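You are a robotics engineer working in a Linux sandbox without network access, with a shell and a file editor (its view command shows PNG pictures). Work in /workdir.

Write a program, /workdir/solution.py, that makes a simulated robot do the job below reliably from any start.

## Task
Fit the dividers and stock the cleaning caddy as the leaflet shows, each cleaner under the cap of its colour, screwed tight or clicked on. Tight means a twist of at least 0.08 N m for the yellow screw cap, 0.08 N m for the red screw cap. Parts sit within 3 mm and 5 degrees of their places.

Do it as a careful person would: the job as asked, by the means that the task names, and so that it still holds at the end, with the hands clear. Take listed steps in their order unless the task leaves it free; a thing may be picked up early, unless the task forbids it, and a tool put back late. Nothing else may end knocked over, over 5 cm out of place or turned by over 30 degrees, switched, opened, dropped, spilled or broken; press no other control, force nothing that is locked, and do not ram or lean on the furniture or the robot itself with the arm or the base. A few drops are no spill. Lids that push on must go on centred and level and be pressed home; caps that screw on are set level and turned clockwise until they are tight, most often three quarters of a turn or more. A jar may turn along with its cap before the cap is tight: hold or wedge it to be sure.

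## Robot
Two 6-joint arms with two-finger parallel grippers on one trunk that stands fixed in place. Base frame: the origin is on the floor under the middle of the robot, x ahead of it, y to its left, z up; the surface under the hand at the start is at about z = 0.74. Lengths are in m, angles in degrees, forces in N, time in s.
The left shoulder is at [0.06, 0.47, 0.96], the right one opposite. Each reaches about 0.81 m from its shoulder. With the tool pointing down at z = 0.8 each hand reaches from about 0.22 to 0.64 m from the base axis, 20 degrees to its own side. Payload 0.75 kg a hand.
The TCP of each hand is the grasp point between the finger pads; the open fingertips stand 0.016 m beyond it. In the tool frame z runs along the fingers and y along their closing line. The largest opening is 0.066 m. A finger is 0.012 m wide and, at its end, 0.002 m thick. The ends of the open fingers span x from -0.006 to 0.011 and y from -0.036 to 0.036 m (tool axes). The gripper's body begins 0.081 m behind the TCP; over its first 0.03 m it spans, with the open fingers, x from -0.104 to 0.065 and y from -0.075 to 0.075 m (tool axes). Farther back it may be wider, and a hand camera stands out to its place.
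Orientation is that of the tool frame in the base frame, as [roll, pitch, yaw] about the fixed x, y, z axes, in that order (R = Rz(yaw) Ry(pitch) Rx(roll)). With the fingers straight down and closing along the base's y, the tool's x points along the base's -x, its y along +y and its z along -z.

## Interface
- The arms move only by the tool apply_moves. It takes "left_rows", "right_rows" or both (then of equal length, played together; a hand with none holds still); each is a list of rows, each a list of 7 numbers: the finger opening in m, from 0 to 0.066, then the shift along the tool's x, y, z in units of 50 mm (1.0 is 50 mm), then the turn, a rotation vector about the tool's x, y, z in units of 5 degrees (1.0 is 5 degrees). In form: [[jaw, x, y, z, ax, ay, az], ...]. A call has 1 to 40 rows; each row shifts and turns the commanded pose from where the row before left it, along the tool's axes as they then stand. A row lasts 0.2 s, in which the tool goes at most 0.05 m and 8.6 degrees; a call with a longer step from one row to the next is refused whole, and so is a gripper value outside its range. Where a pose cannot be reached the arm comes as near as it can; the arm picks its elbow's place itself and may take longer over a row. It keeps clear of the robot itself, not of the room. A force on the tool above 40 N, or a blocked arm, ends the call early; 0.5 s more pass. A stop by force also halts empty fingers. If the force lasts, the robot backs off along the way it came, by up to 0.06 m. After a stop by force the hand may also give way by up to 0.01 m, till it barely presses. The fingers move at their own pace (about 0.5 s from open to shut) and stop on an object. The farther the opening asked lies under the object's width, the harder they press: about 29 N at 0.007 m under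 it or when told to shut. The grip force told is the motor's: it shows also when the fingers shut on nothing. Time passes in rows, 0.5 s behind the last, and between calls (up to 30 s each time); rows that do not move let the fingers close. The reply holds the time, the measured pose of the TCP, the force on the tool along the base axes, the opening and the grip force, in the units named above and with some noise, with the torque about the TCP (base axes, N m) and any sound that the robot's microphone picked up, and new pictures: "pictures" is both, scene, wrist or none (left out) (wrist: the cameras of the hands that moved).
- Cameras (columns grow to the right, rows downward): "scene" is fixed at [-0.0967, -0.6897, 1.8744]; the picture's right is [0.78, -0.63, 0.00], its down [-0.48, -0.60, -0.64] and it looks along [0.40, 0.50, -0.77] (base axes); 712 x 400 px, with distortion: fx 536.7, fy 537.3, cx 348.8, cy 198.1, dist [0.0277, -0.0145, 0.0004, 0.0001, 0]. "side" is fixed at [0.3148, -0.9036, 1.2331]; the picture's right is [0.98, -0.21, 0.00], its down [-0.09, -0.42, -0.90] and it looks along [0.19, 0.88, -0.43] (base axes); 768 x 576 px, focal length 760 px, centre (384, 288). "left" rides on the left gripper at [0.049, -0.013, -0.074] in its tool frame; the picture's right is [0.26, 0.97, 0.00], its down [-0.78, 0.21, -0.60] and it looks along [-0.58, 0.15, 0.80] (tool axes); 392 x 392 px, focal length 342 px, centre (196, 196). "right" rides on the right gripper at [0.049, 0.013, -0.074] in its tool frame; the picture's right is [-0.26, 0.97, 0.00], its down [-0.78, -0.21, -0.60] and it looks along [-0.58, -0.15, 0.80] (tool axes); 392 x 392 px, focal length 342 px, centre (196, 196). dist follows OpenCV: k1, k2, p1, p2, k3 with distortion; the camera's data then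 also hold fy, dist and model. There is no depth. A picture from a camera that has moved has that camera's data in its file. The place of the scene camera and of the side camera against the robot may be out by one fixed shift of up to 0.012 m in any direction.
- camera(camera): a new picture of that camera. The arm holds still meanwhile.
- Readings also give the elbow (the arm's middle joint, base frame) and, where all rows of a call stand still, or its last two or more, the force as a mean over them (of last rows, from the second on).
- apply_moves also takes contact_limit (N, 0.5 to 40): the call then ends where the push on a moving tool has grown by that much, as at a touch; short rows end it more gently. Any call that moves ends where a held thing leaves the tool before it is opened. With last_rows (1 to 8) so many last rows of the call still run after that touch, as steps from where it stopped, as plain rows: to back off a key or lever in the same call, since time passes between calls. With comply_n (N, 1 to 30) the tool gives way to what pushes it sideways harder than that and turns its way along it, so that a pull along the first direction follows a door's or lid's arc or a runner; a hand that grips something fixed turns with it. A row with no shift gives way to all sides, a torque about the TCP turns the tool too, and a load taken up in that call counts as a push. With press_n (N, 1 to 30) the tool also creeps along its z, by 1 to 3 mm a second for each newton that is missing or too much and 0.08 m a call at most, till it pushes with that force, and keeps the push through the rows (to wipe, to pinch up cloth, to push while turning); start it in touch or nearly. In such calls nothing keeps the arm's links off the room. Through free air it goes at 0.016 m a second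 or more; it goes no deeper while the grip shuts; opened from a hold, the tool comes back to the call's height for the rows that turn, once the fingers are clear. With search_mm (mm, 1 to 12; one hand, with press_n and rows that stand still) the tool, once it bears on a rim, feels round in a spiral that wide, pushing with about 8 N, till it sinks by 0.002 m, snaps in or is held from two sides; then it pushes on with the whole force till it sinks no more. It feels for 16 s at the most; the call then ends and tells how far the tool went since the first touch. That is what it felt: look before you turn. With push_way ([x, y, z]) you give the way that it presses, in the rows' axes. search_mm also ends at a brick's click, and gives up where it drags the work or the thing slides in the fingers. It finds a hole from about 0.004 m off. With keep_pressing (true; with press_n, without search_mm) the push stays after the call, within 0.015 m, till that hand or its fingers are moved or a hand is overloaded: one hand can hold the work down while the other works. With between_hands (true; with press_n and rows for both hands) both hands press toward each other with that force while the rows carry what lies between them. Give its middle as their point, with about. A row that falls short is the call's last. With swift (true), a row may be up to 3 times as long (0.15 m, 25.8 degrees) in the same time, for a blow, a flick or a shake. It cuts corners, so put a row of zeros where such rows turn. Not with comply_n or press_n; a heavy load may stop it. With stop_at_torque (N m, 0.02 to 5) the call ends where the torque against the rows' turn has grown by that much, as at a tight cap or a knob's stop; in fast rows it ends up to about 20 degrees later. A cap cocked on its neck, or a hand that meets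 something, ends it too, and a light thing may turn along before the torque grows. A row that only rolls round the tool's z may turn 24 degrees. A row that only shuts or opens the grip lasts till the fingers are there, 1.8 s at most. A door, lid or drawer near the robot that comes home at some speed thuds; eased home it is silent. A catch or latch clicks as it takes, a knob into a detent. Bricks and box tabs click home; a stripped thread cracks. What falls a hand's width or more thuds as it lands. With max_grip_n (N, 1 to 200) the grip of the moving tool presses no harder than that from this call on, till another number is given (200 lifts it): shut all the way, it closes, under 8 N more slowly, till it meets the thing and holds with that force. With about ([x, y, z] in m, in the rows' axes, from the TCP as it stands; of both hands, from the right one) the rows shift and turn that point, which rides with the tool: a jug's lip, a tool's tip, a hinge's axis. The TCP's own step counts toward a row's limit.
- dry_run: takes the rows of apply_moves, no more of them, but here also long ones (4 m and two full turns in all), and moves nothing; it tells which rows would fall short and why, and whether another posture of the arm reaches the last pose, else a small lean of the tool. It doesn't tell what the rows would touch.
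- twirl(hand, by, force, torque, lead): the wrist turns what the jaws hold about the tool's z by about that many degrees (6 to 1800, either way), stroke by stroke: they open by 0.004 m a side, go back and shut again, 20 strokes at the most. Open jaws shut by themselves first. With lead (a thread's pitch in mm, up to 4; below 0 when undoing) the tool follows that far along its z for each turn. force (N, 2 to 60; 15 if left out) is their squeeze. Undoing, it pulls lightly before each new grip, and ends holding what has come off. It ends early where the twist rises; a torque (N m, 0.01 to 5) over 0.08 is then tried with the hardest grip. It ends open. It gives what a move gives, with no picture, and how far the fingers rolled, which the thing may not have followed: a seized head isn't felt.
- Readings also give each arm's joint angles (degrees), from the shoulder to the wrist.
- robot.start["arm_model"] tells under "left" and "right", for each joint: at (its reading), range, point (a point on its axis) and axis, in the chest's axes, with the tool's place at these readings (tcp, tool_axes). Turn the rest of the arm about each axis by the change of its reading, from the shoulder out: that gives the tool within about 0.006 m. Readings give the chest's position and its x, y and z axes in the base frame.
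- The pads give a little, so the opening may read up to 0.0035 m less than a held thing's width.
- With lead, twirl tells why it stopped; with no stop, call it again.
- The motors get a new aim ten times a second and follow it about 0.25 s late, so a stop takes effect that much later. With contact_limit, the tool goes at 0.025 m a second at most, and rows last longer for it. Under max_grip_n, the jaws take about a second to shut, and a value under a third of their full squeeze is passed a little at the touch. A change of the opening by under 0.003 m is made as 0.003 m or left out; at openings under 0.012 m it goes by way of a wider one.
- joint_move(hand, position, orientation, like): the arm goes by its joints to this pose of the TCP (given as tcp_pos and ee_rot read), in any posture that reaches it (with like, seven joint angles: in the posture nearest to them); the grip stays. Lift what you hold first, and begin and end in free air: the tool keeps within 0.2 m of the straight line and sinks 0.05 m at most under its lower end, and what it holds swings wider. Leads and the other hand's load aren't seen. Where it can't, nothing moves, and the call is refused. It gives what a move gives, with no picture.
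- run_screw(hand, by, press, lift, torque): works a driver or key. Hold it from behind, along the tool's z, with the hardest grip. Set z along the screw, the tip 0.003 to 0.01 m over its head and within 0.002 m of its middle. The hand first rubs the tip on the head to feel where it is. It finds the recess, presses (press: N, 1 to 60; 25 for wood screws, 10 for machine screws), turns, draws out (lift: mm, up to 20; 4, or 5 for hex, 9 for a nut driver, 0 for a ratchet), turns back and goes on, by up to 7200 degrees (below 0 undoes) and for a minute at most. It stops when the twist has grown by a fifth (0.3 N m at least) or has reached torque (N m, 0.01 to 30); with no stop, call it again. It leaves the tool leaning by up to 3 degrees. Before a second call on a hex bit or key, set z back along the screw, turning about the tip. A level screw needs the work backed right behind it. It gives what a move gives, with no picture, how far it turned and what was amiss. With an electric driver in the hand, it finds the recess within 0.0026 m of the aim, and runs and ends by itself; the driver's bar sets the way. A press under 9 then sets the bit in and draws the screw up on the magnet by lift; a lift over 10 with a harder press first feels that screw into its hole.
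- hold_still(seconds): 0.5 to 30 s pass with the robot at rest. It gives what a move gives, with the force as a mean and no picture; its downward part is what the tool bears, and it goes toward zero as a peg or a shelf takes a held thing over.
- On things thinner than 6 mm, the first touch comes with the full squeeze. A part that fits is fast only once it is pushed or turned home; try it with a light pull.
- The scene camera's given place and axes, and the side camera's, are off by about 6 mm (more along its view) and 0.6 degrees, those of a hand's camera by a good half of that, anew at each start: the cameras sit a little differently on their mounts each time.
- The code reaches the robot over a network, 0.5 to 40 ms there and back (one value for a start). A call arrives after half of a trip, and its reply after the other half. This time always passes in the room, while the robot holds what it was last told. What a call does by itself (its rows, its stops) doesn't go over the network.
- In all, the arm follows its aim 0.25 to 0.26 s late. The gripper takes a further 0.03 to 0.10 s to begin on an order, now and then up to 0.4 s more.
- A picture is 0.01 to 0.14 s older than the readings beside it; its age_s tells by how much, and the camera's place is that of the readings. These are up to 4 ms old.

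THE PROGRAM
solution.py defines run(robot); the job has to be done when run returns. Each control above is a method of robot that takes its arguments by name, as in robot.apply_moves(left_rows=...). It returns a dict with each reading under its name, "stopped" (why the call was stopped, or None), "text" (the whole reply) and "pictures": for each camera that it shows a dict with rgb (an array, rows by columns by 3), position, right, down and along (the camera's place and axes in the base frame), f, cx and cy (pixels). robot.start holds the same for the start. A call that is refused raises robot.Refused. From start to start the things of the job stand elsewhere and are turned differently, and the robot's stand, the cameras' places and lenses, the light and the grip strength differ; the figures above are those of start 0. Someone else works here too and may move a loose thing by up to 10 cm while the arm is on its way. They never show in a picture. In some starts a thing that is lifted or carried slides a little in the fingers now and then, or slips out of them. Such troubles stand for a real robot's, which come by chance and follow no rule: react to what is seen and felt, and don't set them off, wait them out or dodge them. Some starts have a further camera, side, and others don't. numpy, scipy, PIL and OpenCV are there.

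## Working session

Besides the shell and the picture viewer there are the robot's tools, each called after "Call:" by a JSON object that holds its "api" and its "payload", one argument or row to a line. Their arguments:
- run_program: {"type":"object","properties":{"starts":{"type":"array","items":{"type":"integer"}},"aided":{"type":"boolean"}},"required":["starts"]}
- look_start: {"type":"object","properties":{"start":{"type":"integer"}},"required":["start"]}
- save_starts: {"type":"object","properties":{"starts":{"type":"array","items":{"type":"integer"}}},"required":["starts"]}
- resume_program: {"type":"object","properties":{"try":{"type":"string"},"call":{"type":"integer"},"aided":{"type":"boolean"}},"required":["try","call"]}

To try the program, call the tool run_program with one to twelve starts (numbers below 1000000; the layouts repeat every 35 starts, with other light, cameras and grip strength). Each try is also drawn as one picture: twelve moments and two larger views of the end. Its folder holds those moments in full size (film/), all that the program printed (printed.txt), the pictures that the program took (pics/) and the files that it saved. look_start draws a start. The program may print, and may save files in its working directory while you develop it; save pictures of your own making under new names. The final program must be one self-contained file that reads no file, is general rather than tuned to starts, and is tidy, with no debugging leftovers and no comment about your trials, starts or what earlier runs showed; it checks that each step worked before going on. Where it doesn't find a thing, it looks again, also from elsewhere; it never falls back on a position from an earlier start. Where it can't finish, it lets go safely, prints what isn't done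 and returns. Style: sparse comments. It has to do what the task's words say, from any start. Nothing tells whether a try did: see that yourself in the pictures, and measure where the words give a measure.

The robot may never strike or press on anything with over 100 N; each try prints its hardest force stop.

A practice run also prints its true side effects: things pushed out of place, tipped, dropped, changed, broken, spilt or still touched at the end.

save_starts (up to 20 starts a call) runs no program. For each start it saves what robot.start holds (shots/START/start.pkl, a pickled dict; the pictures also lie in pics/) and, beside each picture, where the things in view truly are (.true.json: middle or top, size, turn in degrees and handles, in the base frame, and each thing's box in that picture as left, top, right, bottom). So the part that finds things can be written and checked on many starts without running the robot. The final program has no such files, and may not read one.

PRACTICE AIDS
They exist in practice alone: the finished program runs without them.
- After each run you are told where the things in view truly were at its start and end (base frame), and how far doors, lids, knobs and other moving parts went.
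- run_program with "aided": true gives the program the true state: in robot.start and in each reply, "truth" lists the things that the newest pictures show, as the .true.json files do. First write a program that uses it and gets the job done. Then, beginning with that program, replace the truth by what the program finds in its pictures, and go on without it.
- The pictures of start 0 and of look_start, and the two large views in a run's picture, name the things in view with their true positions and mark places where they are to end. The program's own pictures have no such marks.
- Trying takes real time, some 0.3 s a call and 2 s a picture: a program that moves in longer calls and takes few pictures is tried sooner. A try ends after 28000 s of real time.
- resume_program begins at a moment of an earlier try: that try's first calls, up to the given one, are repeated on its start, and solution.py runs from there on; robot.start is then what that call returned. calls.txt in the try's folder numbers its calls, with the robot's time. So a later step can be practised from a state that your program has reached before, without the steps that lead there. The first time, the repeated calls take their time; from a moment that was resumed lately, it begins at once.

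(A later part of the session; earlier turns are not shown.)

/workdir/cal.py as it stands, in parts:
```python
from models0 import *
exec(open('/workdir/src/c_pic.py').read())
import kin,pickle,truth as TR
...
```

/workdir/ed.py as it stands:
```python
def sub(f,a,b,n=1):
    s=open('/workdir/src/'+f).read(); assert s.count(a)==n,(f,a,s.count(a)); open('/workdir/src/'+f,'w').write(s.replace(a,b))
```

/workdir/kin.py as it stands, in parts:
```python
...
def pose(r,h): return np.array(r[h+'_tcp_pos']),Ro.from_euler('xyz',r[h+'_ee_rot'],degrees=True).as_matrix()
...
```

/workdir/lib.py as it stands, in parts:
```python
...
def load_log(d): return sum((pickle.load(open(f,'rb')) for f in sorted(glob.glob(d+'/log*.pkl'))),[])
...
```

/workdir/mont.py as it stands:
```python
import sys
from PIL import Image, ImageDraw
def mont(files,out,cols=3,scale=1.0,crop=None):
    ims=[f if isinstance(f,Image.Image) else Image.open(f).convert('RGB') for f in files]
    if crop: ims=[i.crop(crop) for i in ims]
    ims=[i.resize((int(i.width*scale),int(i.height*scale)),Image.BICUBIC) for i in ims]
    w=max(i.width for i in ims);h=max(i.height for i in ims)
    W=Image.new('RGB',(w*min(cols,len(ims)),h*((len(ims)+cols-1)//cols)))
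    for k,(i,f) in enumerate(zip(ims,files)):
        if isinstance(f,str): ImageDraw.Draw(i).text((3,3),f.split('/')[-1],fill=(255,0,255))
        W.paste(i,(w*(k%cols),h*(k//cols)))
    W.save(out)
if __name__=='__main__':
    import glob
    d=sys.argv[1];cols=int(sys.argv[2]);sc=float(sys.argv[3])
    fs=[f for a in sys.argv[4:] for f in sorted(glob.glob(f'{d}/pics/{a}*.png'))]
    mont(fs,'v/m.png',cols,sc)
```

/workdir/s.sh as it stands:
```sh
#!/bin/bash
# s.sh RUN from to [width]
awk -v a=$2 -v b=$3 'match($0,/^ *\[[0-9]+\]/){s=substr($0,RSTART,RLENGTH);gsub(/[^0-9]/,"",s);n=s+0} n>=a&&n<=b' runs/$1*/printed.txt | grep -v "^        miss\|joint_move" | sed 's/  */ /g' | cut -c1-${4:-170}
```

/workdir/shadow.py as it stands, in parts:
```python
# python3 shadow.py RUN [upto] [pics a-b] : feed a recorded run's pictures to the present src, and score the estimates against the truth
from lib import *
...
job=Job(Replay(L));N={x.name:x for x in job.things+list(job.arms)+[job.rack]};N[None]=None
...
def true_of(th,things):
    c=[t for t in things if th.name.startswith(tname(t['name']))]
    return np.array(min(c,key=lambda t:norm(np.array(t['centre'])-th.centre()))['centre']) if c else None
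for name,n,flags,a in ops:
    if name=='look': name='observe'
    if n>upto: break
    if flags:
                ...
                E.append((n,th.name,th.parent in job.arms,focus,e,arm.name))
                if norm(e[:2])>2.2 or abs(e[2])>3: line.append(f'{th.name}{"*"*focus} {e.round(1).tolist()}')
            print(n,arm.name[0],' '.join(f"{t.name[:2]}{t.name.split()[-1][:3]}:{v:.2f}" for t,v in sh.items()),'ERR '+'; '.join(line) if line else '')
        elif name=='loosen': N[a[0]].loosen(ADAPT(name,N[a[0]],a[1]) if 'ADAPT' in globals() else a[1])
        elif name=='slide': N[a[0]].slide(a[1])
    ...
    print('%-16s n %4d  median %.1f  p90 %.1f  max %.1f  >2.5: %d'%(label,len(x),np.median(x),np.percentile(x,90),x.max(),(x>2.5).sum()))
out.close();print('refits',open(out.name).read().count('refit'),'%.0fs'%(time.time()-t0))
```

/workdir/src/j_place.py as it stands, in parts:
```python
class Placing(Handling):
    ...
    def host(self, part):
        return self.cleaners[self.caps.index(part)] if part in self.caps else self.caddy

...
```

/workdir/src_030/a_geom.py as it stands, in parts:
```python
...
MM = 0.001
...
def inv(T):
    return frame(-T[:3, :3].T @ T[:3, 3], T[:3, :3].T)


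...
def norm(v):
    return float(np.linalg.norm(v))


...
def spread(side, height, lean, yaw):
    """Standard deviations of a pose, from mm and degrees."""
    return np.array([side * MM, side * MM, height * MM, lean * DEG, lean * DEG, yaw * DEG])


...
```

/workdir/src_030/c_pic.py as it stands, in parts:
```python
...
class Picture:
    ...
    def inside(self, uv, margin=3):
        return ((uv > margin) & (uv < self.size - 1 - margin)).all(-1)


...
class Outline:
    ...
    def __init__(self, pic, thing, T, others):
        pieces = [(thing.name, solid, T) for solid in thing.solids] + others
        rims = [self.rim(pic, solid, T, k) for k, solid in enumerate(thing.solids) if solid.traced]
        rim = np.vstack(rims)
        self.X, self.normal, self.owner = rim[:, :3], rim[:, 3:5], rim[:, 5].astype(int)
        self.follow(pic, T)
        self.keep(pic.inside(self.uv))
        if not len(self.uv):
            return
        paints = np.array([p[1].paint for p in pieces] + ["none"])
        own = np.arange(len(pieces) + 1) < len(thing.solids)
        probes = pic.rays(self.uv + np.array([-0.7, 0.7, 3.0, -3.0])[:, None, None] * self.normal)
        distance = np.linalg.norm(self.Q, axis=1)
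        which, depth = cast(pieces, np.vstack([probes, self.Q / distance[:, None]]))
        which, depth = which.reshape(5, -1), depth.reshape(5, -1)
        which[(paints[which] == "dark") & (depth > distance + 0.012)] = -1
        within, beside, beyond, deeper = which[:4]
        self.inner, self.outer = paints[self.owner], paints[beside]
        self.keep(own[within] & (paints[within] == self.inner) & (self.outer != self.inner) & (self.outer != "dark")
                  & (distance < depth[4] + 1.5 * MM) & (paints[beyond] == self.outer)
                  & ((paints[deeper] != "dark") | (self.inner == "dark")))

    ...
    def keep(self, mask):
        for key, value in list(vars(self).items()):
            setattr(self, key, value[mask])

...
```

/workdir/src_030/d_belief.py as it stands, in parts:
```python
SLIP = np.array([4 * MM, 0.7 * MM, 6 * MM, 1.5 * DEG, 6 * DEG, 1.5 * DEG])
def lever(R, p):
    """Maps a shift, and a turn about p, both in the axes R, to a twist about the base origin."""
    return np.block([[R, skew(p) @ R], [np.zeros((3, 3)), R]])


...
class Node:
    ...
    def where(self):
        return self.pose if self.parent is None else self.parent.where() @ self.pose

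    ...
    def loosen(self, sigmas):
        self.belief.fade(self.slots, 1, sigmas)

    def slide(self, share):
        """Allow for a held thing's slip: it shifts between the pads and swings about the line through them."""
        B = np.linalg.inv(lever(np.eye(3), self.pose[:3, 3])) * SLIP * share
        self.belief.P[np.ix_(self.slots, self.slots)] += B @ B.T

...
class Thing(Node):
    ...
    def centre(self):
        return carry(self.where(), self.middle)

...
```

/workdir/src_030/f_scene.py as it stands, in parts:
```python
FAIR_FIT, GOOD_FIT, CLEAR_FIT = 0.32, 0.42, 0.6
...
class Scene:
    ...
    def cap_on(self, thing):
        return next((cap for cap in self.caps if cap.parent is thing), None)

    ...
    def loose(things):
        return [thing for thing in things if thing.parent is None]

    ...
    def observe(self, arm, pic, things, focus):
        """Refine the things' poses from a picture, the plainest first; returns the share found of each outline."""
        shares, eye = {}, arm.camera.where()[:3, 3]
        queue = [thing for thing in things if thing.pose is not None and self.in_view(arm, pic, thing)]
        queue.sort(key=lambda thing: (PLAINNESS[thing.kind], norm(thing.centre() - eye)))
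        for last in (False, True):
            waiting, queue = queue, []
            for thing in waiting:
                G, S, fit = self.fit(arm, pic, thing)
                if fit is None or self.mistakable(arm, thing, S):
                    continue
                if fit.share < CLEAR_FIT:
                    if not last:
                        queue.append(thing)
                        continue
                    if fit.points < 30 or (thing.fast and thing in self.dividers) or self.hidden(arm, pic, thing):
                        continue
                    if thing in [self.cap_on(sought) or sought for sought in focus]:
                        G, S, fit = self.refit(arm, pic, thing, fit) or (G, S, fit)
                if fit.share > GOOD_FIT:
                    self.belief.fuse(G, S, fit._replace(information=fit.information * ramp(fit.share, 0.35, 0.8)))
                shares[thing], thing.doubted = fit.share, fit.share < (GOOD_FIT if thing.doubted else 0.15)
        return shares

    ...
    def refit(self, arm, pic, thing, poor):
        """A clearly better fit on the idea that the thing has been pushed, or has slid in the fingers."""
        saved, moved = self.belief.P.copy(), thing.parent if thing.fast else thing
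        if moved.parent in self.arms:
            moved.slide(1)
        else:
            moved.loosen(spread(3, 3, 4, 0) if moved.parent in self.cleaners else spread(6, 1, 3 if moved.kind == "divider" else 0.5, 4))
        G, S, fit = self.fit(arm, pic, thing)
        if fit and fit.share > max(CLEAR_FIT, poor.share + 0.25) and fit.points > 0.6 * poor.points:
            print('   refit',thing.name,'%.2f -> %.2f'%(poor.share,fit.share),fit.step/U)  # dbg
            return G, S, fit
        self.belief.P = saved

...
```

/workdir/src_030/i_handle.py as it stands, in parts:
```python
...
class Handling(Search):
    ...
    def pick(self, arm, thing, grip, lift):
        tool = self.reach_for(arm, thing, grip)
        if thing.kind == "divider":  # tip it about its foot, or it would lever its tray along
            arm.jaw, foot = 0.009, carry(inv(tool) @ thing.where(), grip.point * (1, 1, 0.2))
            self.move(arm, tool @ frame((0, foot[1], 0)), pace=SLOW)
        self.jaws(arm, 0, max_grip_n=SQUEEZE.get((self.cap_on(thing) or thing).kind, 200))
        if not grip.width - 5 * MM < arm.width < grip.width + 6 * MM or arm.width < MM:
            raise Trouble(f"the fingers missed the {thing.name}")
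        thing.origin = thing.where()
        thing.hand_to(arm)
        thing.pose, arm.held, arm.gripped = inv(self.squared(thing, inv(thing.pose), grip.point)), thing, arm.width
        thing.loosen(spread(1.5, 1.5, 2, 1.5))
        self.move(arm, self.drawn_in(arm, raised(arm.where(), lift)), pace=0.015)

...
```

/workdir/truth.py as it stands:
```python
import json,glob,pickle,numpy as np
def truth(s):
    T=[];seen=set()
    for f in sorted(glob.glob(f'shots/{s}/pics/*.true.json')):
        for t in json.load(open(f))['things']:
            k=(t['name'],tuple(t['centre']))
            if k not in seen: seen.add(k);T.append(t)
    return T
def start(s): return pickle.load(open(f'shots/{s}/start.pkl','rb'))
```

View /workdir/v/m.png

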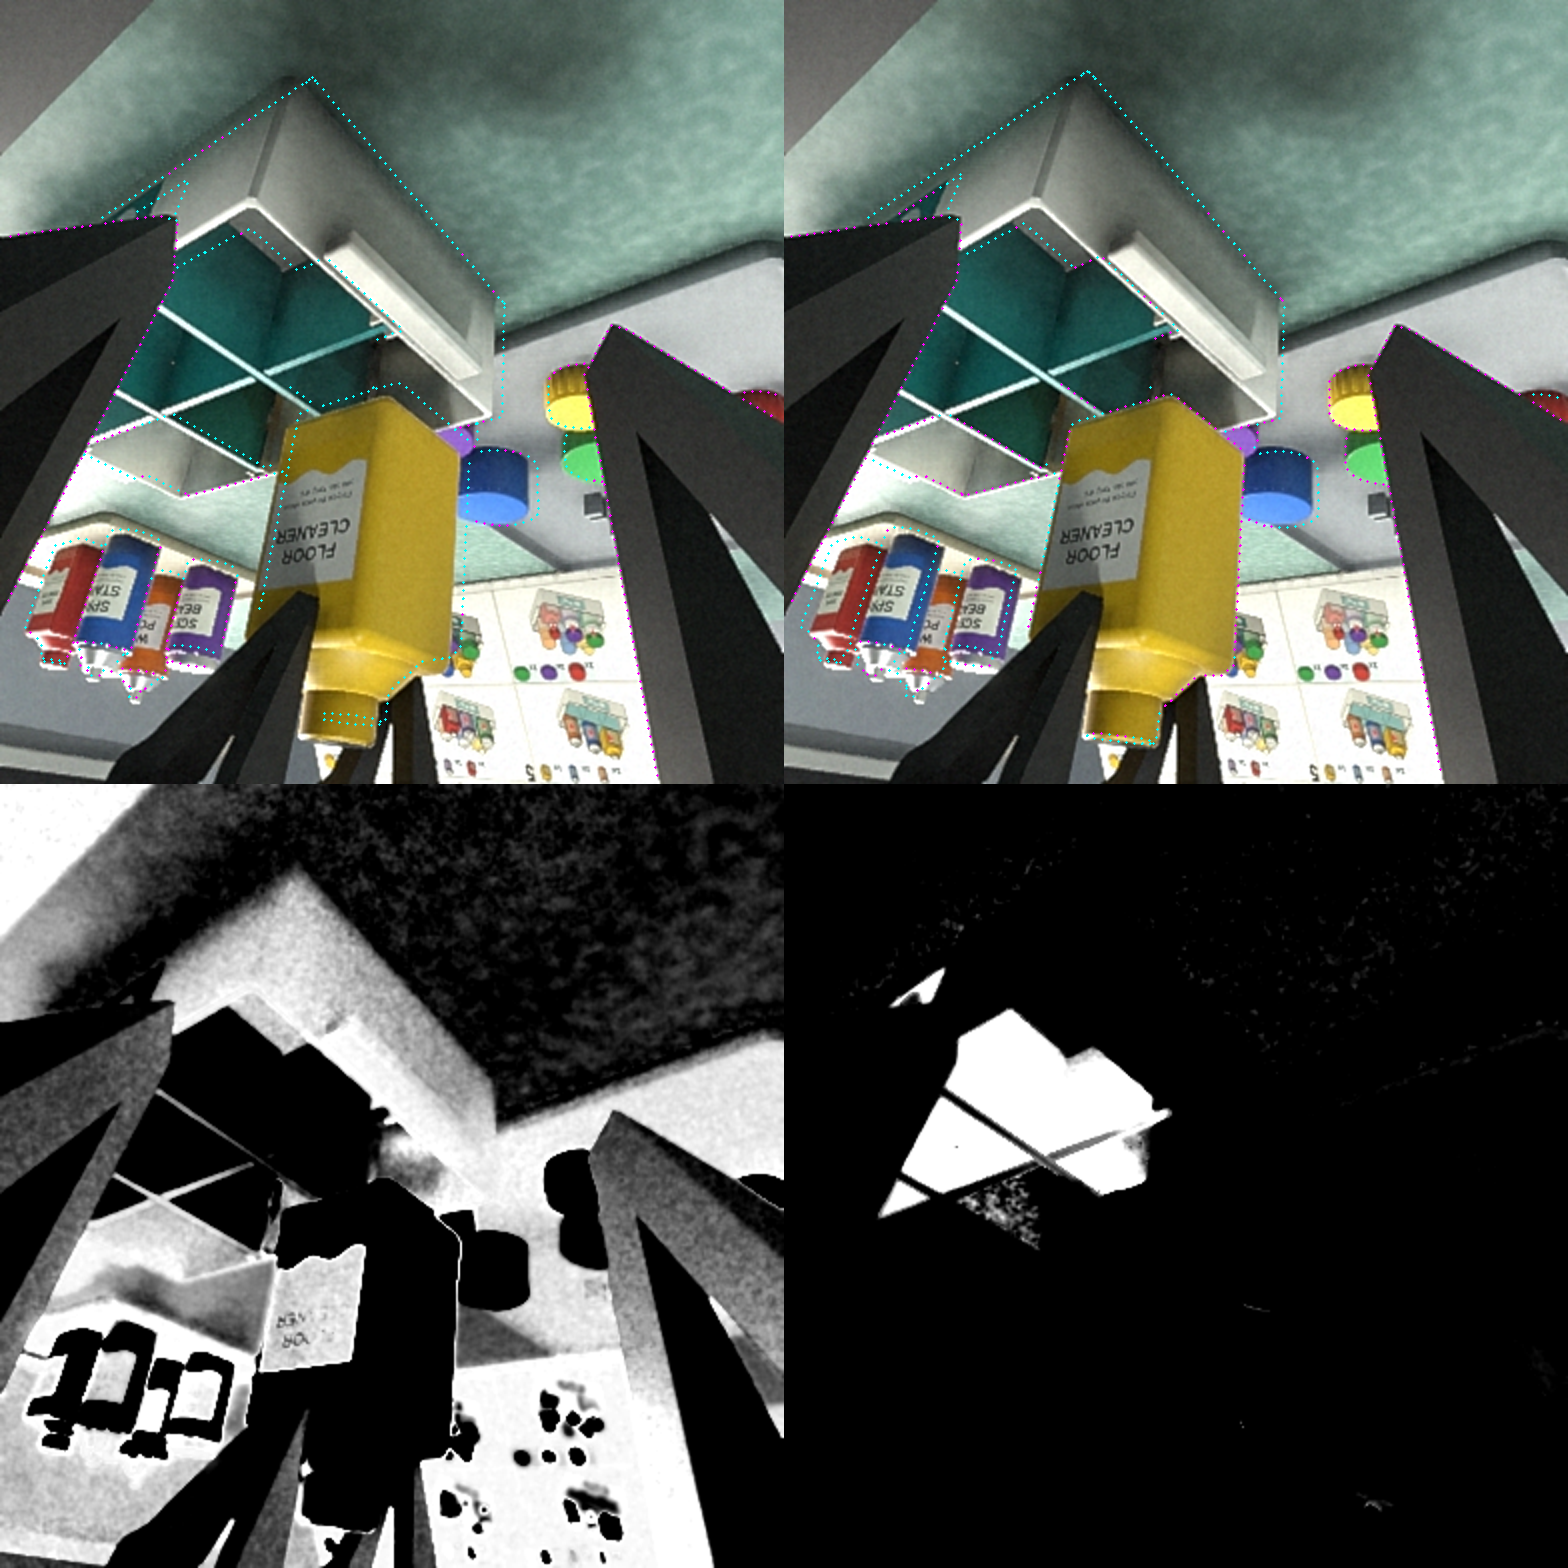

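```bash
cd /workdir && cat > t33.py <<'E'
# python3 t33.py RUN upto names : calls in which things truly moved
from lib import *
L=load_log(glob.glob('runs/'+sys.argv[1]+'*')[0]);last={}
for n in range(min(len(L),int(sys.argv[2]))):
    out=[]
    for t in L[n][2].get('truth',()):
        if any(x in t['name'] for x in sys.argv[3].split(',')):
            c=np.array(t['centre']);p=last.setdefault(t['name'],c)
            if norm(c-p)>0.0018: out.append(f"{t['name']} {np.round((c-p)*1e3).astype(int).tolist()}");last[t['name']]=c
    if out: print(n,*out)
E
for r in 030_start50 030_start46 029_start43; do echo $r; python3 t33.py $r 175 "cap,lid,tray"; done; ./s.sh 030_start50 38 135 150 | grep -v sees
```

```text
030_start50
40 yellow screw cap [-5, 0, 0] blue spray cap [-4, 1, 0] green shaker lid [-5, 1, 0] purple shaker lid [-4, -1, 0] red screw cap [-6, 1, 0]
41 yellow screw cap [-2, -1, 0] green shaker lid [-2, 0, 0] red screw cap [-2, 0, 0]
42 yellow screw cap [-1, -1, 7] blue spray cap [-5, -3, 15] green shaker lid [-1, -3, 16] purple shaker lid [-4, -1, 6] red screw cap [0, -3, 16]
44 yellow screw cap [10, 3, -7] blue spray cap [3, 4, -15] green shaker lid [6, 4, -16] purple shaker lid [12, 2, -6] red screw cap [4, 4, -16]
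71 yellow screw cap [-4, -1, 0] blue spray cap [-3, 0, 0] green shaker lid [-3, 1, 0] purple shaker lid [-3, 0, 0] red screw cap [-4, 1, 0]
72 yellow screw cap [-2, 0, 0] blue spray cap [-2, 0, 0] green shaker lid [-2, -1, 0] purple shaker lid [-2, 0, 0] red screw cap [-2, -1, 0]
73 blue spray cap [-2, 0, 0]
75 yellow screw cap [-7, 2, 0] blue spray cap [-9, 1, 0] green shaker lid [-8, 1, 0] purple shaker lid [-9, 2, 0] red screw cap [-7, 1, 0]
106 yellow screw cap [-2, 0, 0] green shaker lid [-2, 1, 0]
030_start46
56 yellow screw cap [-56, -17, 0] blue spray cap [-45, -5, 0] green shaker lid [-57, -5, 0] purple shaker lid [-44, -16, 0] red screw cap [-69, -6, 0]
75 yellow screw cap [-2, -1, 0] green shaker lid [-2, -1, 0] red screw cap [-2, -1, 0]
131 yellow screw cap [39, 10, 0] blue spray cap [34, 5, 0] green shaker lid [40, 6, 0] purple shaker lid [33, 8, 0] red screw cap [44, 7, 0]
029_start43
40 blue spray cap [-4, 0, 0] orange spray cap [-4, 0, 0] green shaker lid [-4, 0, 0] purple shaker lid [-4, -1, 0] red screw cap [-4, 0, 0]
41 blue spray cap [-3, -1, 0]
71 green shaker lid [-2, 0, 0] red screw cap [-2, 0, 0]
100 green shaker lid [2, 0, 0] red screw cap [2, 0, 0]
[38] 55s 4 l [0.6641, 0.1868, 0.7962] w0.0199 g0.0 F[-5.9, 2.2, 1.3] 
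[39] 56s 3 l [0.6616, 0.1882, 0.7888] w0.0199 g0.0 F[0.6, -0.2, 2.0] 
[40] 57s 2 l [0.6541, 0.1909, 0.7872] w0.0084 g1.6 F[8.6, -2.2, -1.4] 
[41] 58s 1 l [0.6526, 0.1904, 0.7873] w0.0066 g31.2 F[3.0, -0.1, 0.6] 
[42] 59s 3 l [0.648, 0.1854, 0.8193] w0.0032 g20.2 F[1.7, -2.3, -5.5] 
[43] 65s 20 r [0.21, -0.1034, 0.9313] w0.0655 g0.0 F[1.9, 3.6, 1.4] 
 post az -127 dip 41 dist 0.29
[44] 69s 17 l [0.2903, 0.1049, 0.8769] w0.0018 g33.0 F[2.0, -2.1, -1.1] 
 off [ 0.85 5.30 11.84 2.35 -1.33 -1.81]
[47] 71s 3 l [0.2877, 0.1033, 0.865] w0.0018 g33.1 F[-0.3, -0.3, 1.5] 
[48] 72s 4 l [0.2871, 0.1022, 0.8611] w0.0018 g33.4 F[0.2, -0.3, 1.3] 
 off [ 0.76 1.30 -1.23 0.41 -0.29 0.28]
[51] 76s 17 l [0.2878, 0.099, 0.8352] w0.0018 g33.1 F[-2.1, 2.5, 0.4] 
 off [ 1.72 -0.38 44.87 0.26 -0.51 -0.04]
[54] 79s 6 l [0.2869, 0.1007, 0.8133] w0.0018 g33.1 F[-0.4, 0.4, 1.4] 
 off [ 1.11 0.78 22.52 0.03 -0.57 0.07]
[57] 81s 5 l [0.2888, 0.0985, 0.797] w0.0018 g33.2 F[-1.7, 2.9, 1.7] 
 off [ 1.25 -0.18 5.93 -0.19 -0.60 -0.11]
[60] 82s 1 l [0.2894, 0.0977, 0.7971] w0.0129 g0.1 F[-1.7, 2.1, 1.1] 
[61] 84s 4 l [0.2927, 0.0977, 0.851] w0.0129 g0.1 F[-0.4, -0.3, -1.7] 
[62] 85s 1 l [0.2931, 0.0974, 0.8526] w0.0658 g0.0 F[0.5, -0.3, -2.7] 
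 END off [ 1.56 0.54 -0.93 0.57 -0.11 0.34]
=== fit_divider long divider True call 64 t 84.7
grip short divider 1 [ 32.00 0.00 45.00] cost 34 [167.43 19.12 86.11]
[65] 88s 9 l [0.6272, 0.1552, 0.8335] w0.0658 g0.1 F[-6.3, 4.4, -0.3] 
[67] 90s 3 l [0.6305, 0.1524, 0.8134] w0.0199 g0.1 F[-0.3, 1.0, 0.8] 
[68] 91s 3 l [0.6267, 0.1527, 0.7838] w0.0199 g0.1 F[1.0, -0.6, 1.1] 
[69] 92s 5 l [0.627, 0.1541, 0.7818] w0.0199 g0.0 F[1.7, -0.6, 1.0] 
[70] 94s 6 l [0.628, 0.1534, 0.7868] w0.0199 g0.1 F[0.5, -0.9, 2.1] 
[71] 95s 1 l [0.6216, 0.1553, 0.7818] w0.008 g0.3 F[9.7, -4.4, -2.4] 
[72] 96s 1 l [0.621, 0.1544, 0.7821] w0.0028 g33.3 F[7.6, -4.1, -0.3] 
[73] 97s 3 l [0.6209, 0.1526, 0.8254] w0.0018 g32.7 F[1.1, -0.8, -1.8] 
[74] 100s 3 r [0.2329, -0.1709, 0.9046] w0.0655 g0.0 F[1.3, 3.0, -0.1] 
 post az -113 dip 32 dist 0.29
[75] 104s 21 l [0.3305, -0.0045, 0.8687] w0.0018 g33.0 F[-2.3, 3.0, -0.2] 
 refit short divider 1 0.01 -> 0.90 [-12.85 -14.78 15.01 -2.28 -0.85 -0.00]
 off [ 12.08 0.00 -13.11 -1.55 -0.14 -1.86]
[78] 106s 3 l [0.3188, -0.0033, 0.8824] w0.0018 g32.5 F[5.5, -8.5, -0.7] 
[79] 108s 4 l [0.3205, -0.005, 0.8862] w0.0018 g32.7 F[1.2, -3.5, 0.3] 
[80] 109s 3 l [0.32, -0.005, 0.8888] w0.0018 g33.1 F[1.0, -1.3, 1.1] 
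 off [ 0.72 -1.90 8.29 0.27 0.00 0.55]
[83] 110s 2 l [0.3198, -0.0016, 0.8778] w0.0018 g32.7 F[5.7, -8.3, -1.3] 
 off [ 0.92 1.43 -2.91 0.30 -0.26 -0.11]
[86] 116s 20 l [0.3188, -0.0016, 0.8491] w0.0018 g33.4 F[5.4, -8.1, -2.3] 
 off [ -0.82 0.51 40.63 -0.18 0.31 -0.14]
[89] 118s 5 l [0.3184, -0.0004, 0.829] w0.0018 g33.0 F[-0.6, 1.4, 0.7] 
 off [ 0.15 0.41 20.17 -0.23 0.01 -0.04]
[92] 120s 5 l [0.3174, 0.0017, 0.8103] w0.0018 g33.2 F[-2.9, 4.2, 0.6] 
 off [ -0.96 0.74 1.10 -0.02 0.40 0.03]
[95] 121s 1 l [0.3176, 0.0019, 0.8101] w0.0129 g0.1 F[-3.9, 5.7, 0.1] 
[96] 122s 4 l [0.3178, 0.0009, 0.8613] w0.0129 g0.0 F[0.5, -1.1, -1.7] 
[97] 124s 1 l [0.3174, 0.0006, 0.8639] w0.0661 g0.1 F[1.2, -1.4, -2.1] 
 END off [ 0.00 0.96 0.11 0.19 -0.06 -0.06]
=== fit_divider short divider 1 True call 99 t 123.6
grip short divider 2 [ 32.00 0.00 45.00] cost 10 [-179.72 19.79 90.36]
[100] 127s 12 l [0.5872, 0.1552, 0.8325] w0.0661 g0.0 F[-6.3, 3.3, -0.7] 
[102] 129s 3 l [0.5733, 0.1548, 0.8137] w0.0196 g0.2 F[8.4, -4.5, -1.4] 
[103] 130s 3 l [0.5779, 0.1525, 0.7925] w0.0196 g0.1 F[-4.6, 3.1, 0.4] 
[104] 131s 1 l [0.5757, 0.1544, 0.7899] w0.0095 g0.1 F[1.5, -0.5, -0.1] 
[105] 132s 1 l [0.5757, 0.1546, 0.7899] w0.0018 g32.1 F[-0.4, 0.1, 2.1] 
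[106] 133s 3 l [0.5762, 0.1558, 0.8292] w0.0018 g33.2 F[1.4, -0.5, -3.1] 
[107] 136s 5 r [0.3285, -0.1029, 0.9055] w0.0655 g0.0 F[-3.3, -2.1, -0.3] 
 post az -80 dip 32 dist 0.29
[108] 141s 21 l [0.3296, 0.0715, 0.8717] w0.0018 g33.2 F[3.6, -3.5, -1.2] 
 refit caddy 0.02 -> 0.91 [ -8.40 0.30 -1.73 -0.13 -0.89 0.20]
 refit short divider 2 0.48 -> 0.98 [-14.90 1.67 -3.14 -0.10 -0.28 -0.31]
 off [ 6.58 1.87 7.81 0.91 0.31 0.04]
[111] 143s 2 l [0.3238, 0.0709, 0.8646] w0.0018 g32.7 F[4.7, -4.6, -0.7] 
 refit short divider 2 0.51 -> 0.86 [ -2.19 1.48 6.75 -0.19 -0.37 0.55]
 off [ 0.45 2.24 -0.75 -0.83 -0.65 -0.25]
[114] 144s 1 l [0.3255, 0.0677, 0.8676] w0.0018 g32.9 F[-2.9, 3.7, 0.3] 
 off [ 2.58 -2.86 3.32 -0.09 -0.45 -0.27]
[117] 145s 1 l [0.324, 0.0725, 0.8624] w0.0018 g32.9 F[4.1, -4.5, -0.6] 
 off [ 0.79 2.19 -1.50 0.37 0.02 0.02]
[120] 150s 21 l [0.324, 0.0706, 0.8331] w0.0018 g33.0 F[4.0, -4.4, -2.3] 
 off [ -1.95 0.12 40.82 0.05 -0.06 0.25]
[123] 152s 5 l [0.3273, 0.0689, 0.8147] w0.0018 g33.1 F[-3.6, 2.7, 0.7] 
 off [ 0.02 -0.40 22.46 0.20 -0.56 0.05]
[126] 155s 5 l [0.3281, 0.0684, 0.7956] w0.0018 g33.1 F[0.5, -0.5, 1.3] 
 off [ 0.32 -0.87 3.98 -0.15 0.07 0.59]
[129] 156s 1 l [0.3281, 0.0685, 0.7949] w0.0129 g0.0 F[-0.5, -0.1, 1.0] 
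[130] 158s 4 l [0.3319, 0.0669, 0.8449] w0.0129 g0.1 F[0.5, -1.0, -2.8] 
[131] 159s 1 l [0.3319, 0.0673, 0.8453] w0.0658 g0.1 F[1.3, -0.6, -1.8] 
 END off [ -0.81 0.08 -0.31 0.04 -0.11 0.29]
=== fit_divider short divider 2 True call 133 t 158.6
grip yellow bottle [ 0.00 0.00 75.00] cost 39 [179.97 19.94 -90.53]
[134] 163s 12 r [0.4948, -0.4998, 0.8923] w0.0655 g0.1 F[-4.0, 0.9, -0.1] 
```

```bash
cd /workdir && for r in runs/0[123]*; do awk -v r=$r '/^grip .*divider/{g=$0;f=1;next} f==1&&/ g[123][0-9]\./{match($0,/w[0-9.]+ g[0-9.]+ F.*\]/);a=substr($0,RSTART,RLENGTH);match($0,/l \[[^]]*\]/);p=substr($0,RSTART,RLENGTH);f=2;next} f==2&&/^\[/{match($0,/w[0-9.]+ g[0-9.]+/);print r,g,p,a,"->",substr($0,RSTART,RLENGTH);f=0}' $r/printed.txt 2>/dev/null; done | sed 's/  */ /g;s/runs\///;s/divider//;s/grip //' | cut -c1-190; python3 - <<'E'
from lib import *
for s in range(35):
    T=TR.truth(s);T=list(T.values()) if isinstance(T,dict) else T
    print(s,[(t['centre'][:2],t['yaw']) for t in T if t['name']=='long divider'],[ (t['name'],t['centre'],t['size']) for t in T if 'tray' in t['name']])
E
```

```text
012_start1 short  2 [ 45.00 0.00 47.00] cost 20 [177.58 29.75 89.00] l [0.6304, 0.2153, 0.7916] w0.002 g20.8 F[-5.3, 0.7, 2.2] -> w0.002 g20.8
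014_start2 long  [ 82.00 0.00 47.00] cost 40 [167.57 19.50 84.94] l [0.6659, 0.249, 0.7923] w0.0028 g33.1 F[5.3, -2.4, -0.1] -> w0.0016 g32.7
014_start2 short  1 [ 45.00 0.00 47.00] cost 17 [176.88 19.74 87.89] l [0.6333, 0.208, 0.8021] w0.002 g33.0 F[5.4, -2.4, 0.1] -> w0.0 g23.9
014_start2 short  1 [ 45.00 0.00 47.00] cost 20 [176.55 29.95 86.46] l [0.6358, 0.2155, 0.7924] w0.002 g33.0 F[7.6, -2.8, 1.3] -> w0.0016 g33.1
015_start3 long  [ 70.00 0.00 45.00] cost 44 [164.12 19.19 85.46] l [0.6566, 0.2439, 0.7897] w0.0037 g33.6 F[7.1, -0.9, 0.8] -> w0.002 g33.2
015_start3 short  1 [ 32.00 0.00 45.00] cost 22 [174.27 20.00 88.75] l [0.6196, 0.2071, 0.7903] w0.002 g33.4 F[9.7, -3.7, 0.2] -> w0.0017 g32.8
015_start3 short  2 [ 18.00 0.00 45.00] cost 5 [-179.53 10.11 90.84] l [0.5836, 0.1899, 0.7962] w0.0017 g33.3 F[3.3, -2.6, 0.3] -> w0.0017 g32.9
019_start4 long  [ 70.00 0.00 45.00] cost 41 [165.05 9.19 87.60] l [0.6587, 0.2347, 0.7961] w0.004 g29.8 F[9.4, -3.7, 0.9] -> w0.0022 g29.9
019_start4 short  1 [ 18.00 0.00 45.00] cost 20 [174.00 19.59 88.40] l [0.6237, 0.1862, 0.7966] w0.002 g29.8 F[9.3, -3.5, -0.2] -> w0.002 g30.1
019_start4 short  2 [ 32.00 0.00 45.00] cost 4 [-179.75 -0.01 -89.80] l [0.5876, 0.202, 0.7922] w0.002 g29.6 F[3.2, -1.6, 0.1] -> w0.002 g30.3
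020_start6 long  [ 70.00 0.00 45.00] cost 47 [163.08 28.60 81.98] l [0.6587, 0.1992, 0.7973] w0.0048 g32.9 F[3.2, 0.0, 0.2] -> w0.0022 g33.1
020_start6 short  1 [ 32.00 0.00 45.00] cost 7 [-179.98 10.14 90.47] l [0.5839, 0.1527, 0.7956] w0.0018 g32.8 F[6.1, -1.3, 4.5] -> w0.0018 g33.3
020_start6 short  2 [ 32.00 0.00 45.00] cost 25 [173.58 29.91 87.82] l [0.6212, 0.1576, 0.7997] w0.0018 g32.6 F[9.0, -3.2, 0.1] -> w0.0018 g33.0
023_start11 long  [ 82.00 0.00 45.00] cost 79 [146.87 7.73 83.76] l [0.7026, 0.2474, 0.7902] w0.0116 g19.9 F[8.8, -2.3, 2.8] -> w0.0116 g33.2
023_start11 long  [ 82.00 0.00 45.00] cost 76 [148.26 17.63 78.96] l [0.7033, 0.2425, 0.8083] w0.0 g26.2 F[6.9, -0.8, 35.3] -> w0.0072 g0.1
025_start25 long  [ 55.00 0.00 45.00] cost 22 [174.99 29.96 95.31] l [0.6601, 0.241, 0.7937] w0.0019 g27.9 F[10.7, -2.4, -0.4] -> w0.0019 g27.6
025_start25 short  1 [ 32.00 0.00 45.00] cost 10 [-179.93 19.78 98.15] l [0.6272, 0.209, 0.797] w0.0019 g27.7 F[2.9, -0.6, 0.3] -> w0.0019 g27.7
025_start25 short  2 [ 18.00 0.00 45.00] cost 11 [-174.84 29.61 99.31] l [0.6182, 0.1928, 0.7989] w0.0019 g27.8 F[-7.0, 2.2, 0.6] -> w0.0019 g28.1
026_start27 long  [ 70.00 0.00 45.00] cost 23 [175.95 29.62 92.34] l [0.6484, 0.2519, 0.793] w0.0019 g32.9 F[0.1, -0.9, 0.3] -> w0.0019 g32.9
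026_start27 short  1 [ 18.00 0.00 45.00] cost 8 [179.67 19.92 94.45] l [0.6144, 0.1954, 0.7964] w0.0019 g32.6 F[1.0, 0.2, 2.2] -> w0.0019 g33.2
026_start27 short  2 [ 32.00 0.00 45.00] cost 19 [-178.23 30.00 92.98] l [0.6151, 0.206, 0.7856] w0.0023 g32.7 F[8.8, -2.3, 0.1] -> w0.0023 g32.8
028_start43 long  [ 70.00 0.00 45.00] cost 38 [167.66 19.68 85.90] l [0.6607, 0.2445, 0.7995] w0.0029 g33.3 F[6.0, -2.0, 0.2] -> w0.0018 g33.3
029_start43 long  [ 70.00 0.00 45.00] cost 38 [167.66 19.67 85.81] l [0.6603, 0.245, 0.7955] w0.0028 g33.2 F[1.7, -0.2, -0.5] -> w0.0018 g32.9
029_start43 short  1 [ 32.00 0.00 45.00] cost 16 [177.10 19.82 89.31] l [0.6216, 0.2055, 0.7979] w0.002 g32.9 F[6.1, -1.5, 0.4] -> w0.0018 g33.1
029_start43 short  2 [ 32.00 0.00 45.00] cost 4 [179.72 -0.02 -89.89] l [0.5848, 0.1996, 0.8009] w0.0018 g33.1 F[-8.2, 3.0, 0.4] -> w0.0018 g33.1
030_start46 long  [ 70.00 0.00 45.00] cost 20 [176.62 19.76 95.35] l [0.6431, 0.2552, 0.7848] w0.0022 g32.8 F[4.9, -2.2, -0.7] -> w0.0022 g33.2
030_start46 short  1 [ 18.00 0.00 45.00] cost 8 [-179.72 20.26 98.00] l [0.6122, 0.1975, 0.7922] w0.0018 g33.0 F[-8.4, 3.5, -0.6] -> w0.0018 g32.5
030_start46 short  2 [ 32.00 0.00 45.00] cost 13 [-174.71 29.93 97.79] l [0.616, 0.2078, 0.793] w0.0018 g32.6 F[4.2, -1.6, 0.7] -> w0.0018 g32.5
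030_start50 long  [ 70.00 0.00 45.00] cost 53 [158.54 28.28 79.37] l [0.6526, 0.1904, 0.7873] w0.0066 g31.2 F[3.0, -0.1, 0.6] -> w0.0032 g20.2
030_start50 short  1 [ 32.00 0.00 45.00] cost 34 [167.43 19.12 86.11] l [0.621, 0.1544, 0.7821] w0.0028 g33.3 F[7.6, -4.1, -0.3] -> w0.0018 g32.7
030_start50 short  2 [ 32.00 0.00 45.00] cost 10 [-179.72 19.79 90.36] l [0.5757, 0.1546, 0.7899] w0.0018 g32.1 F[-0.4, 0.1, 2.1] -> w0.0018 g33.2
0 [([0.668, 0.17], -90.0)] []
1 [([0.668, 0.17], -90.0)] []
2 [([0.668, 0.17], -90.0)] []
3 [([0.668, 0.17], -90.0)] []
4 [([0.668, 0.17], -90.0)] []
5 [([0.668, 0.17], -90.0)] []
6 [([0.668, 0.12], -90.0)] []
7 [([0.668, 0.17], -90.0)] []
8 [([0.668, 0.17], -90.0)] []
9 [([0.668, 0.17], -90.0)] []
10 [([0.668, 0.17], -90.0)] []
11 [([0.718, 0.17], -90.0)] []
12 [([0.668, 0.17], -90.0)] []
13 [([0.668, 0.17], -90.0)] []
14 [([0.668, 0.17], -90.0)] []
15 [([0.668, 0.12], -90.0)] []
16 [([0.668, 0.17], -90.0)] []
17 [([0.668, 0.17], -90.0)] []
18 [([0.668, 0.17], -90.0)] []
19 [([0.668, 0.17], -90.0)] []
20 [([0.668, 0.12], -90.0)] []
21 [([0.668, 0.17], -90.0)] []
22 [([0.668, 0.17], -90.0)] []
23 [([0.668, 0.17], -90.0)] []
24 [([0.668, 0.17], -90.0)] []
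25 [([0.718, 0.17], -90.0)] []
26 [([0.668, 0.17], -90.0)] []
27 [([0.718, 0.17], -90.0)] []
28 [([0.668, 0.17], -90.0)] []
29 [([0.668, 0.17], -90.0)] []
30 [([0.668, 0.17], -90.0)] []
31 [([0.668, 0.17], -90.0)] []
32 [([0.668, 0.17], -90.0)] []
33 [([0.668, 0.17], -90.0)] []
34 [([0.668, 0.17], -90.0)] []
```

```bash
cd /workdir && cat ed.py && python3 - <<'E'
from ed import sub
# foot of a labelled thing in steep views
sub('src/c_pic.py','''        self.keep(pic.inside(self.uv))
        if not len(self.uv):''','''        steep = abs(T[:3, 2] @ T[:3, 3]) > 0.92 * norm(T[:3, 3])  # then a label's lower edge passes for the foot
        self.keep(pic.inside(self.uv) & (self.X[:, 2] >= thing.label[0] - thing.label[1] if steep and thing.label[0] else True))
        if not len(self.uv):''')
sub('src/d_belief.py','''    def slide(self, share):
        """Allow for a held thing's slip: it shifts between the pads and swings about the line through them."""
        B = np.linalg.inv(lever(np.eye(3), self.pose[:3, 3])) * SLIP * share''','''    def slide(self, share, sigmas=SLIP):
        """Allow for a held thing's slip: it shifts between the pads and swings about the line through them."""
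        B = np.linalg.inv(lever(np.eye(3), self.pose[:3, 3])) * sigmas * share''')
sub('src/i_handle.py','''        thing.loosen(spread(1.5, 1.5, 2, 1.5))
''','''        thing.slide(1, spread(1.5, 1.5, 0.6 if thing in self.cleaners else 2, 1.5))
        for other in self.loose(self.things) if on_tray else ():  # the tray may have shifted
            if other is not self.caddy and (other in self.cleaners) == (thing in self.cleaners):
                other.loosen(spread(6, 0, 0, 2) if thing.kind == "divider" else spread(1, 0, 0, 0.3))
''')
sub('src/i_handle.py','''        thing.origin = thing.where()
''','''        thing.origin, on_tray = thing.where(), thing.parent is None
''')
sub('src/f_scene.py','''            for thing in waiting:
                G, S, fit = self.fit(arm, pic, thing)
''','''            for thing in waiting:
                if thing.fast and thing in self.dividers and (self.caddy in queue or shares.get(self.caddy, 1) < GOOD_FIT):
                    queue.append(thing)  # its few borders are easily mistaken while the caddy is in doubt
                    continue
                G, S, fit = self.fit(arm, pic, thing)
''')
sub('src/f_scene.py','fit.share > max(CLEAR_FIT, poor.share + 0.25)','fit.share > max(0.52, poor.share + 0.25)')
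s=open('shadow.py').read()
s=s.replace("        elif name=='loosen':","""        elif name=='loosen' and prev=='squared' and not os.environ.get('SRC'):
            th=N[a[0]];th.slide(1, spread(1.5, 1.5, 0.6 if th in job.cleaners else 2, 1.5))
            for o in job.loose(job.things) if not job.cap_on(th) else ():
                if o is not job.caddy and (o in job.cleaners)==(th in job.cleaners): o.loosen(spread(6,0,0,2) if th.kind=='divider' else spread(1,0,0,.3))
        elif name=='loosen':""")
s=s.replace("    if name=='look': name='observe'\n","    prev,cur=globals().get('cur'),name\n    if name=='look': name='observe'\n")
s=s.replace("                if norm(e[:2])>2.2","""                if th.parent in job.arms and job.cap_on(th) and true_of(job.cap_on(th),now) is not None and arm.name=='right':
                    c_=true_of(job.cap_on(th),now);foot=a_-(c_-a_)*th.height/2/(c_-a_)[2];F.append(((th.where()[:3,3]-host.centre()-foot+b_)/MM)[:2])
                if norm(e[:2])>2.2""").replace("E=[];","E=[];F=[];")
s=s.replace("out.close();","x=np.linalg.norm(F or [[0]],axis=1);print('feet n %d median %.1f p90 %.1f'%(len(x),np.median(x),np.percentile(x,90)),np.mean(F,0))\nout.close();")
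open('shadow.py','w').write(s)
E
export OMP_NUM_THREADS=1; (SRC=src_030 TAG=old python3 shadow.py 030_start50 > v/a.txt 2>&1; SRC=src_030 TAG=old python3 shadow.py 030_start46 >> v/a.txt 2>&1) & (python3 shadow.py 030_start50 > v/b.txt 2>&1; python3 shadow.py 030_start46 >> v/b.txt 2>&1); wait; cat v/a.txt; echo; cat v/b.txt
```

```text
def sub(f,a,b,n=1):
    s=open('/workdir/src/'+f).read(); assert s.count(a)==n,(f,a,s.count(a)); open('/workdir/src/'+f,'w').write(s.replace(a,b))
held div         n   18  median 1.1  p90 2.1  max 2.5  >2.5: 1
held cleaner     n  108  median 1.1  p90 1.9  max 9.9  >2.5: 4
held cap         n   18  median 1.4  p90 2.2  max 2.6  >2.5: 2
resting cleaner  n 1919  median 1.0  p90 1.6  max 3.8  >2.5: 1
resting cap      n  760  median 0.9  p90 1.7  max 3.4  >2.5: 11
refits 16 132s
held div         n   15  median 1.2  p90 2.1  max 2.4  >2.5: 0
held cleaner     n   35  median 1.7  p90 2.9  max 3.1  >2.5: 8
held cap         n   18  median 0.8  p90 1.2  max 1.3  >2.5: 0
resting cleaner  n  773  median 1.5  p90 2.0  max 2.7  >2.5: 3
resting cap      n  312  median 0.3  p90 0.6  max 1.6  >2.5: 0
refits 7 59s

held div         n   18  median 1.1  p90 2.1  max 2.5  >2.5: 1
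held cleaner     n  108  median 1.1  p90 1.9  max 9.9  >2.5: 4
held cap         n   18  median 1.4  p90 2.2  max 2.6  >2.5: 2
resting cleaner  n 1919  median 1.0  p90 1.6  max 3.8  >2.5: 1
resting cap      n  760  median 0.9  p90 1.7  max 3.4  >2.5: 11
refits 16 134s
held div         n   15  median 1.2  p90 2.1  max 2.4  >2.5: 0
held cleaner     n   35  median 1.7  p90 2.9  max 3.1  >2.5: 8
held cap         n   18  median 0.8  p90 1.2  max 1.3  >2.5: 0
resting cleaner  n  773  median 1.5  p90 2.0  max 2.7  >2.5: 3
resting cap      n  312  median 0.3  p90 0.6  max 1.6  >2.5: 0
refits 7 67sTraceback (most recent call last):
  File "<stdin>", line 3, in <module>
  File "/workdir/ed.py", line 2, in sub
    s=open('/workdir/src/'+f).read(); assert s.count(a)==n,(f,a,s.count(a)); open('/workdir/src/'+f,'w').write(s.replace(a,b))
      ~~~~^^^^^^^^^^^^^^^^^^^
FileNotFoundError: [Errno 2] No such file or directory: '/workdir/src/src/c_pic.py'
```

```bash
cd /workdir && python3 - <<'E'
from ed import sub
sub('c_pic.py','''        self.keep(pic.inside(self.uv))
        if not len(self.uv):''','''        self.keep(pic.inside(self.uv))
        if thing.label[0] and abs(T[:3, 2] @ T[:3, 3]) > 0.92 * norm(T[:3, 3]):  # from above, a label's edge passes for the foot
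            self.keep(self.X[:, 2] > thing.label[0] - thing.label[1])
        if not len(self.uv):''')
sub('d_belief.py','''    def slide(self, share):
        """Allow for a held thing's slip: it shifts between the pads and swings about the line through them."""
        B = np.linalg.inv(lever(np.eye(3), self.pose[:3, 3])) * SLIP * share''','''    def slide(self, share, sigmas=SLIP):
        """Allow for a held thing's slip: it shifts between the pads and swings about the line through them."""
        B = np.linalg.inv(lever(np.eye(3), self.pose[:3, 3])) * sigmas * share''')
sub('i_handle.py','''        thing.loosen(spread(1.5, 1.5, 2, 1.5))
''','''        thing.slide(1, spread(1.5, 1.5, 0.6 if thing in self.cleaners else 2, 1.5))
        for other in self.loose(self.things) if on_tray else ():  # the tray may have shifted
            if other is not self.caddy and (other in self.cleaners) == (thing in self.cleaners):
                other.loosen(spread(6, 0, 0, 2) if thing.kind == "divider" else spread(1, 0, 0, 0.3))
''')
sub('i_handle.py','''        thing.origin = thing.where()
''','''        thing.origin, on_tray = thing.where(), thing.parent is None
''')
sub('f_scene.py','''            for thing in waiting:
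                G, S, fit = self.fit(arm, pic, thing)
''','''            for thing in waiting:
                if thing.fast and thing in self.dividers and (self.caddy in queue or shares.get(self.caddy, 1) < GOOD_FIT):
                    queue.append(thing)  # its few borders are easily mistaken while the caddy is in doubt
                    continue
                G, S, fit = self.fit(arm, pic, thing)
''')
sub('f_scene.py','fit.share > max(CLEAR_FIT, poor.share + 0.25)','fit.share > max(0.52, poor.share + 0.25)')
s=open('shadow.py').read()
s=s.replace("        elif name=='loosen':","""        elif name=='loosen' and prev=='squared' and not os.environ.get('SRC'):
            th=N[a[0]];th.slide(1, spread(1.5, 1.5, 0.6 if th in job.cleaners else 2, 1.5))
            for o in job.loose(job.things) if not job.cap_on(th) else ():
                if o is not job.caddy and (o in job.cleaners)==(th in job.cleaners): o.loosen(spread(6,0,0,2) if th.kind=='divider' else spread(1,0,0,.3))
        elif name=='loosen':""")
s=s.replace("    if name=='look': name='observe'\n","    prev,cur=globals().get('cur'),name\n    if name=='look': name='observe'\n")
s=s.replace("                if norm(e[:2])>2.2","""                if th.parent in job.arms and job.cap_on(th) and true_of(job.cap_on(th),now) is not None and arm.name=='right':
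                    c_=true_of(job.cap_on(th),now);foot=a_-(c_-a_)*th.height/2/(c_-a_)[2];F.append(((th.where()[:3,3]-host.centre()-foot+b_)/MM)[:2])
                if norm(e[:2])>2.2""").replace("E=[];","E=[];F=[];")
s=s.replace("out.close();","x=np.linalg.norm(F or [[0]],axis=1);print('feet n %d median %.1f p90 %.1f'%(len(x),np.median(x),np.percentile(x,90)),np.mean(F,0))\nout.close();")
open('shadow.py','w').write(s)
E
export OMP_NUM_THREADS=1; (SRC=src_030 TAG=old python3 shadow.py 030_start50 > v/a.txt 2>&1; SRC=src_030 TAG=old python3 shadow.py 030_start46 >> v/a.txt 2>&1) & (python3 shadow.py 030_start50 > v/b.txt 2>&1; python3 shadow.py 030_start46 >> v/b.txt 2>&1); wait; cat v/a.txt; echo; cat v/b.txt
```

```text
held div         n   18  median 1.1  p90 2.1  max 2.5  >2.5: 1
held cleaner     n  108  median 1.1  p90 1.9  max 9.9  >2.5: 4
held cap         n   18  median 1.4  p90 2.2  max 2.6  >2.5: 2
resting cleaner  n 1919  median 1.0  p90 1.6  max 3.8  >2.5: 1
resting cap      n  760  median 0.9  p90 1.7  max 3.4  >2.5: 11
feet n 74 median 2.5 p90 3.4 [  0.70  -1.94]
refits 16 128s
held div         n   15  median 1.2  p90 2.1  max 2.4  >2.5: 0
held cleaner     n   35  median 1.7  p90 2.9  max 3.1  >2.5: 8
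held cap         n   18  median 0.8  p90 1.2  max 1.3  >2.5: 0
resting cleaner  n  773  median 1.5  p90 2.0  max 2.7  >2.5: 3
resting cap      n  312  median 0.3  p90 0.6  max 1.6  >2.5: 0
feet n 9 median 2.1 p90 3.5 [  0.56  -1.21]
refits 7 65s

held div         n   18  median 1.3  p90 2.0  max 2.2  >2.5: 0
held cleaner     n  108  median 1.1  p90 1.9  max 2.6  >2.5: 1
held cap         n   18  median 0.7  p90 1.7  max 2.1  >2.5: 0
resting cleaner  n 1919  median 0.7  p90 1.3  max 2.8  >2.5: 2
resting cap      n  760  median 0.3  p90 1.1  max 2.6  >2.5: 2
feet n 74 median 2.1 p90 3.6 [ -0.26  -1.72]
refits 6 116s
held div         n   15  median 1.1  p90 2.0  max 2.3  >2.5: 0
held cleaner     n   35  median 1.3  p90 2.0  max 3.0  >2.5: 2
held cap         n   18  median 0.9  p90 1.4  max 1.8  >2.5: 0
resting cleaner  n  773  median 1.5  p90 1.9  max 2.6  >2.5: 5
resting cap      n  312  median 0.4  p90 0.5  max 1.5  >2.5: 0
feet n 9 median 1.2 p90 2.0 [ -0.46   0.13]
refits 6 59s
```

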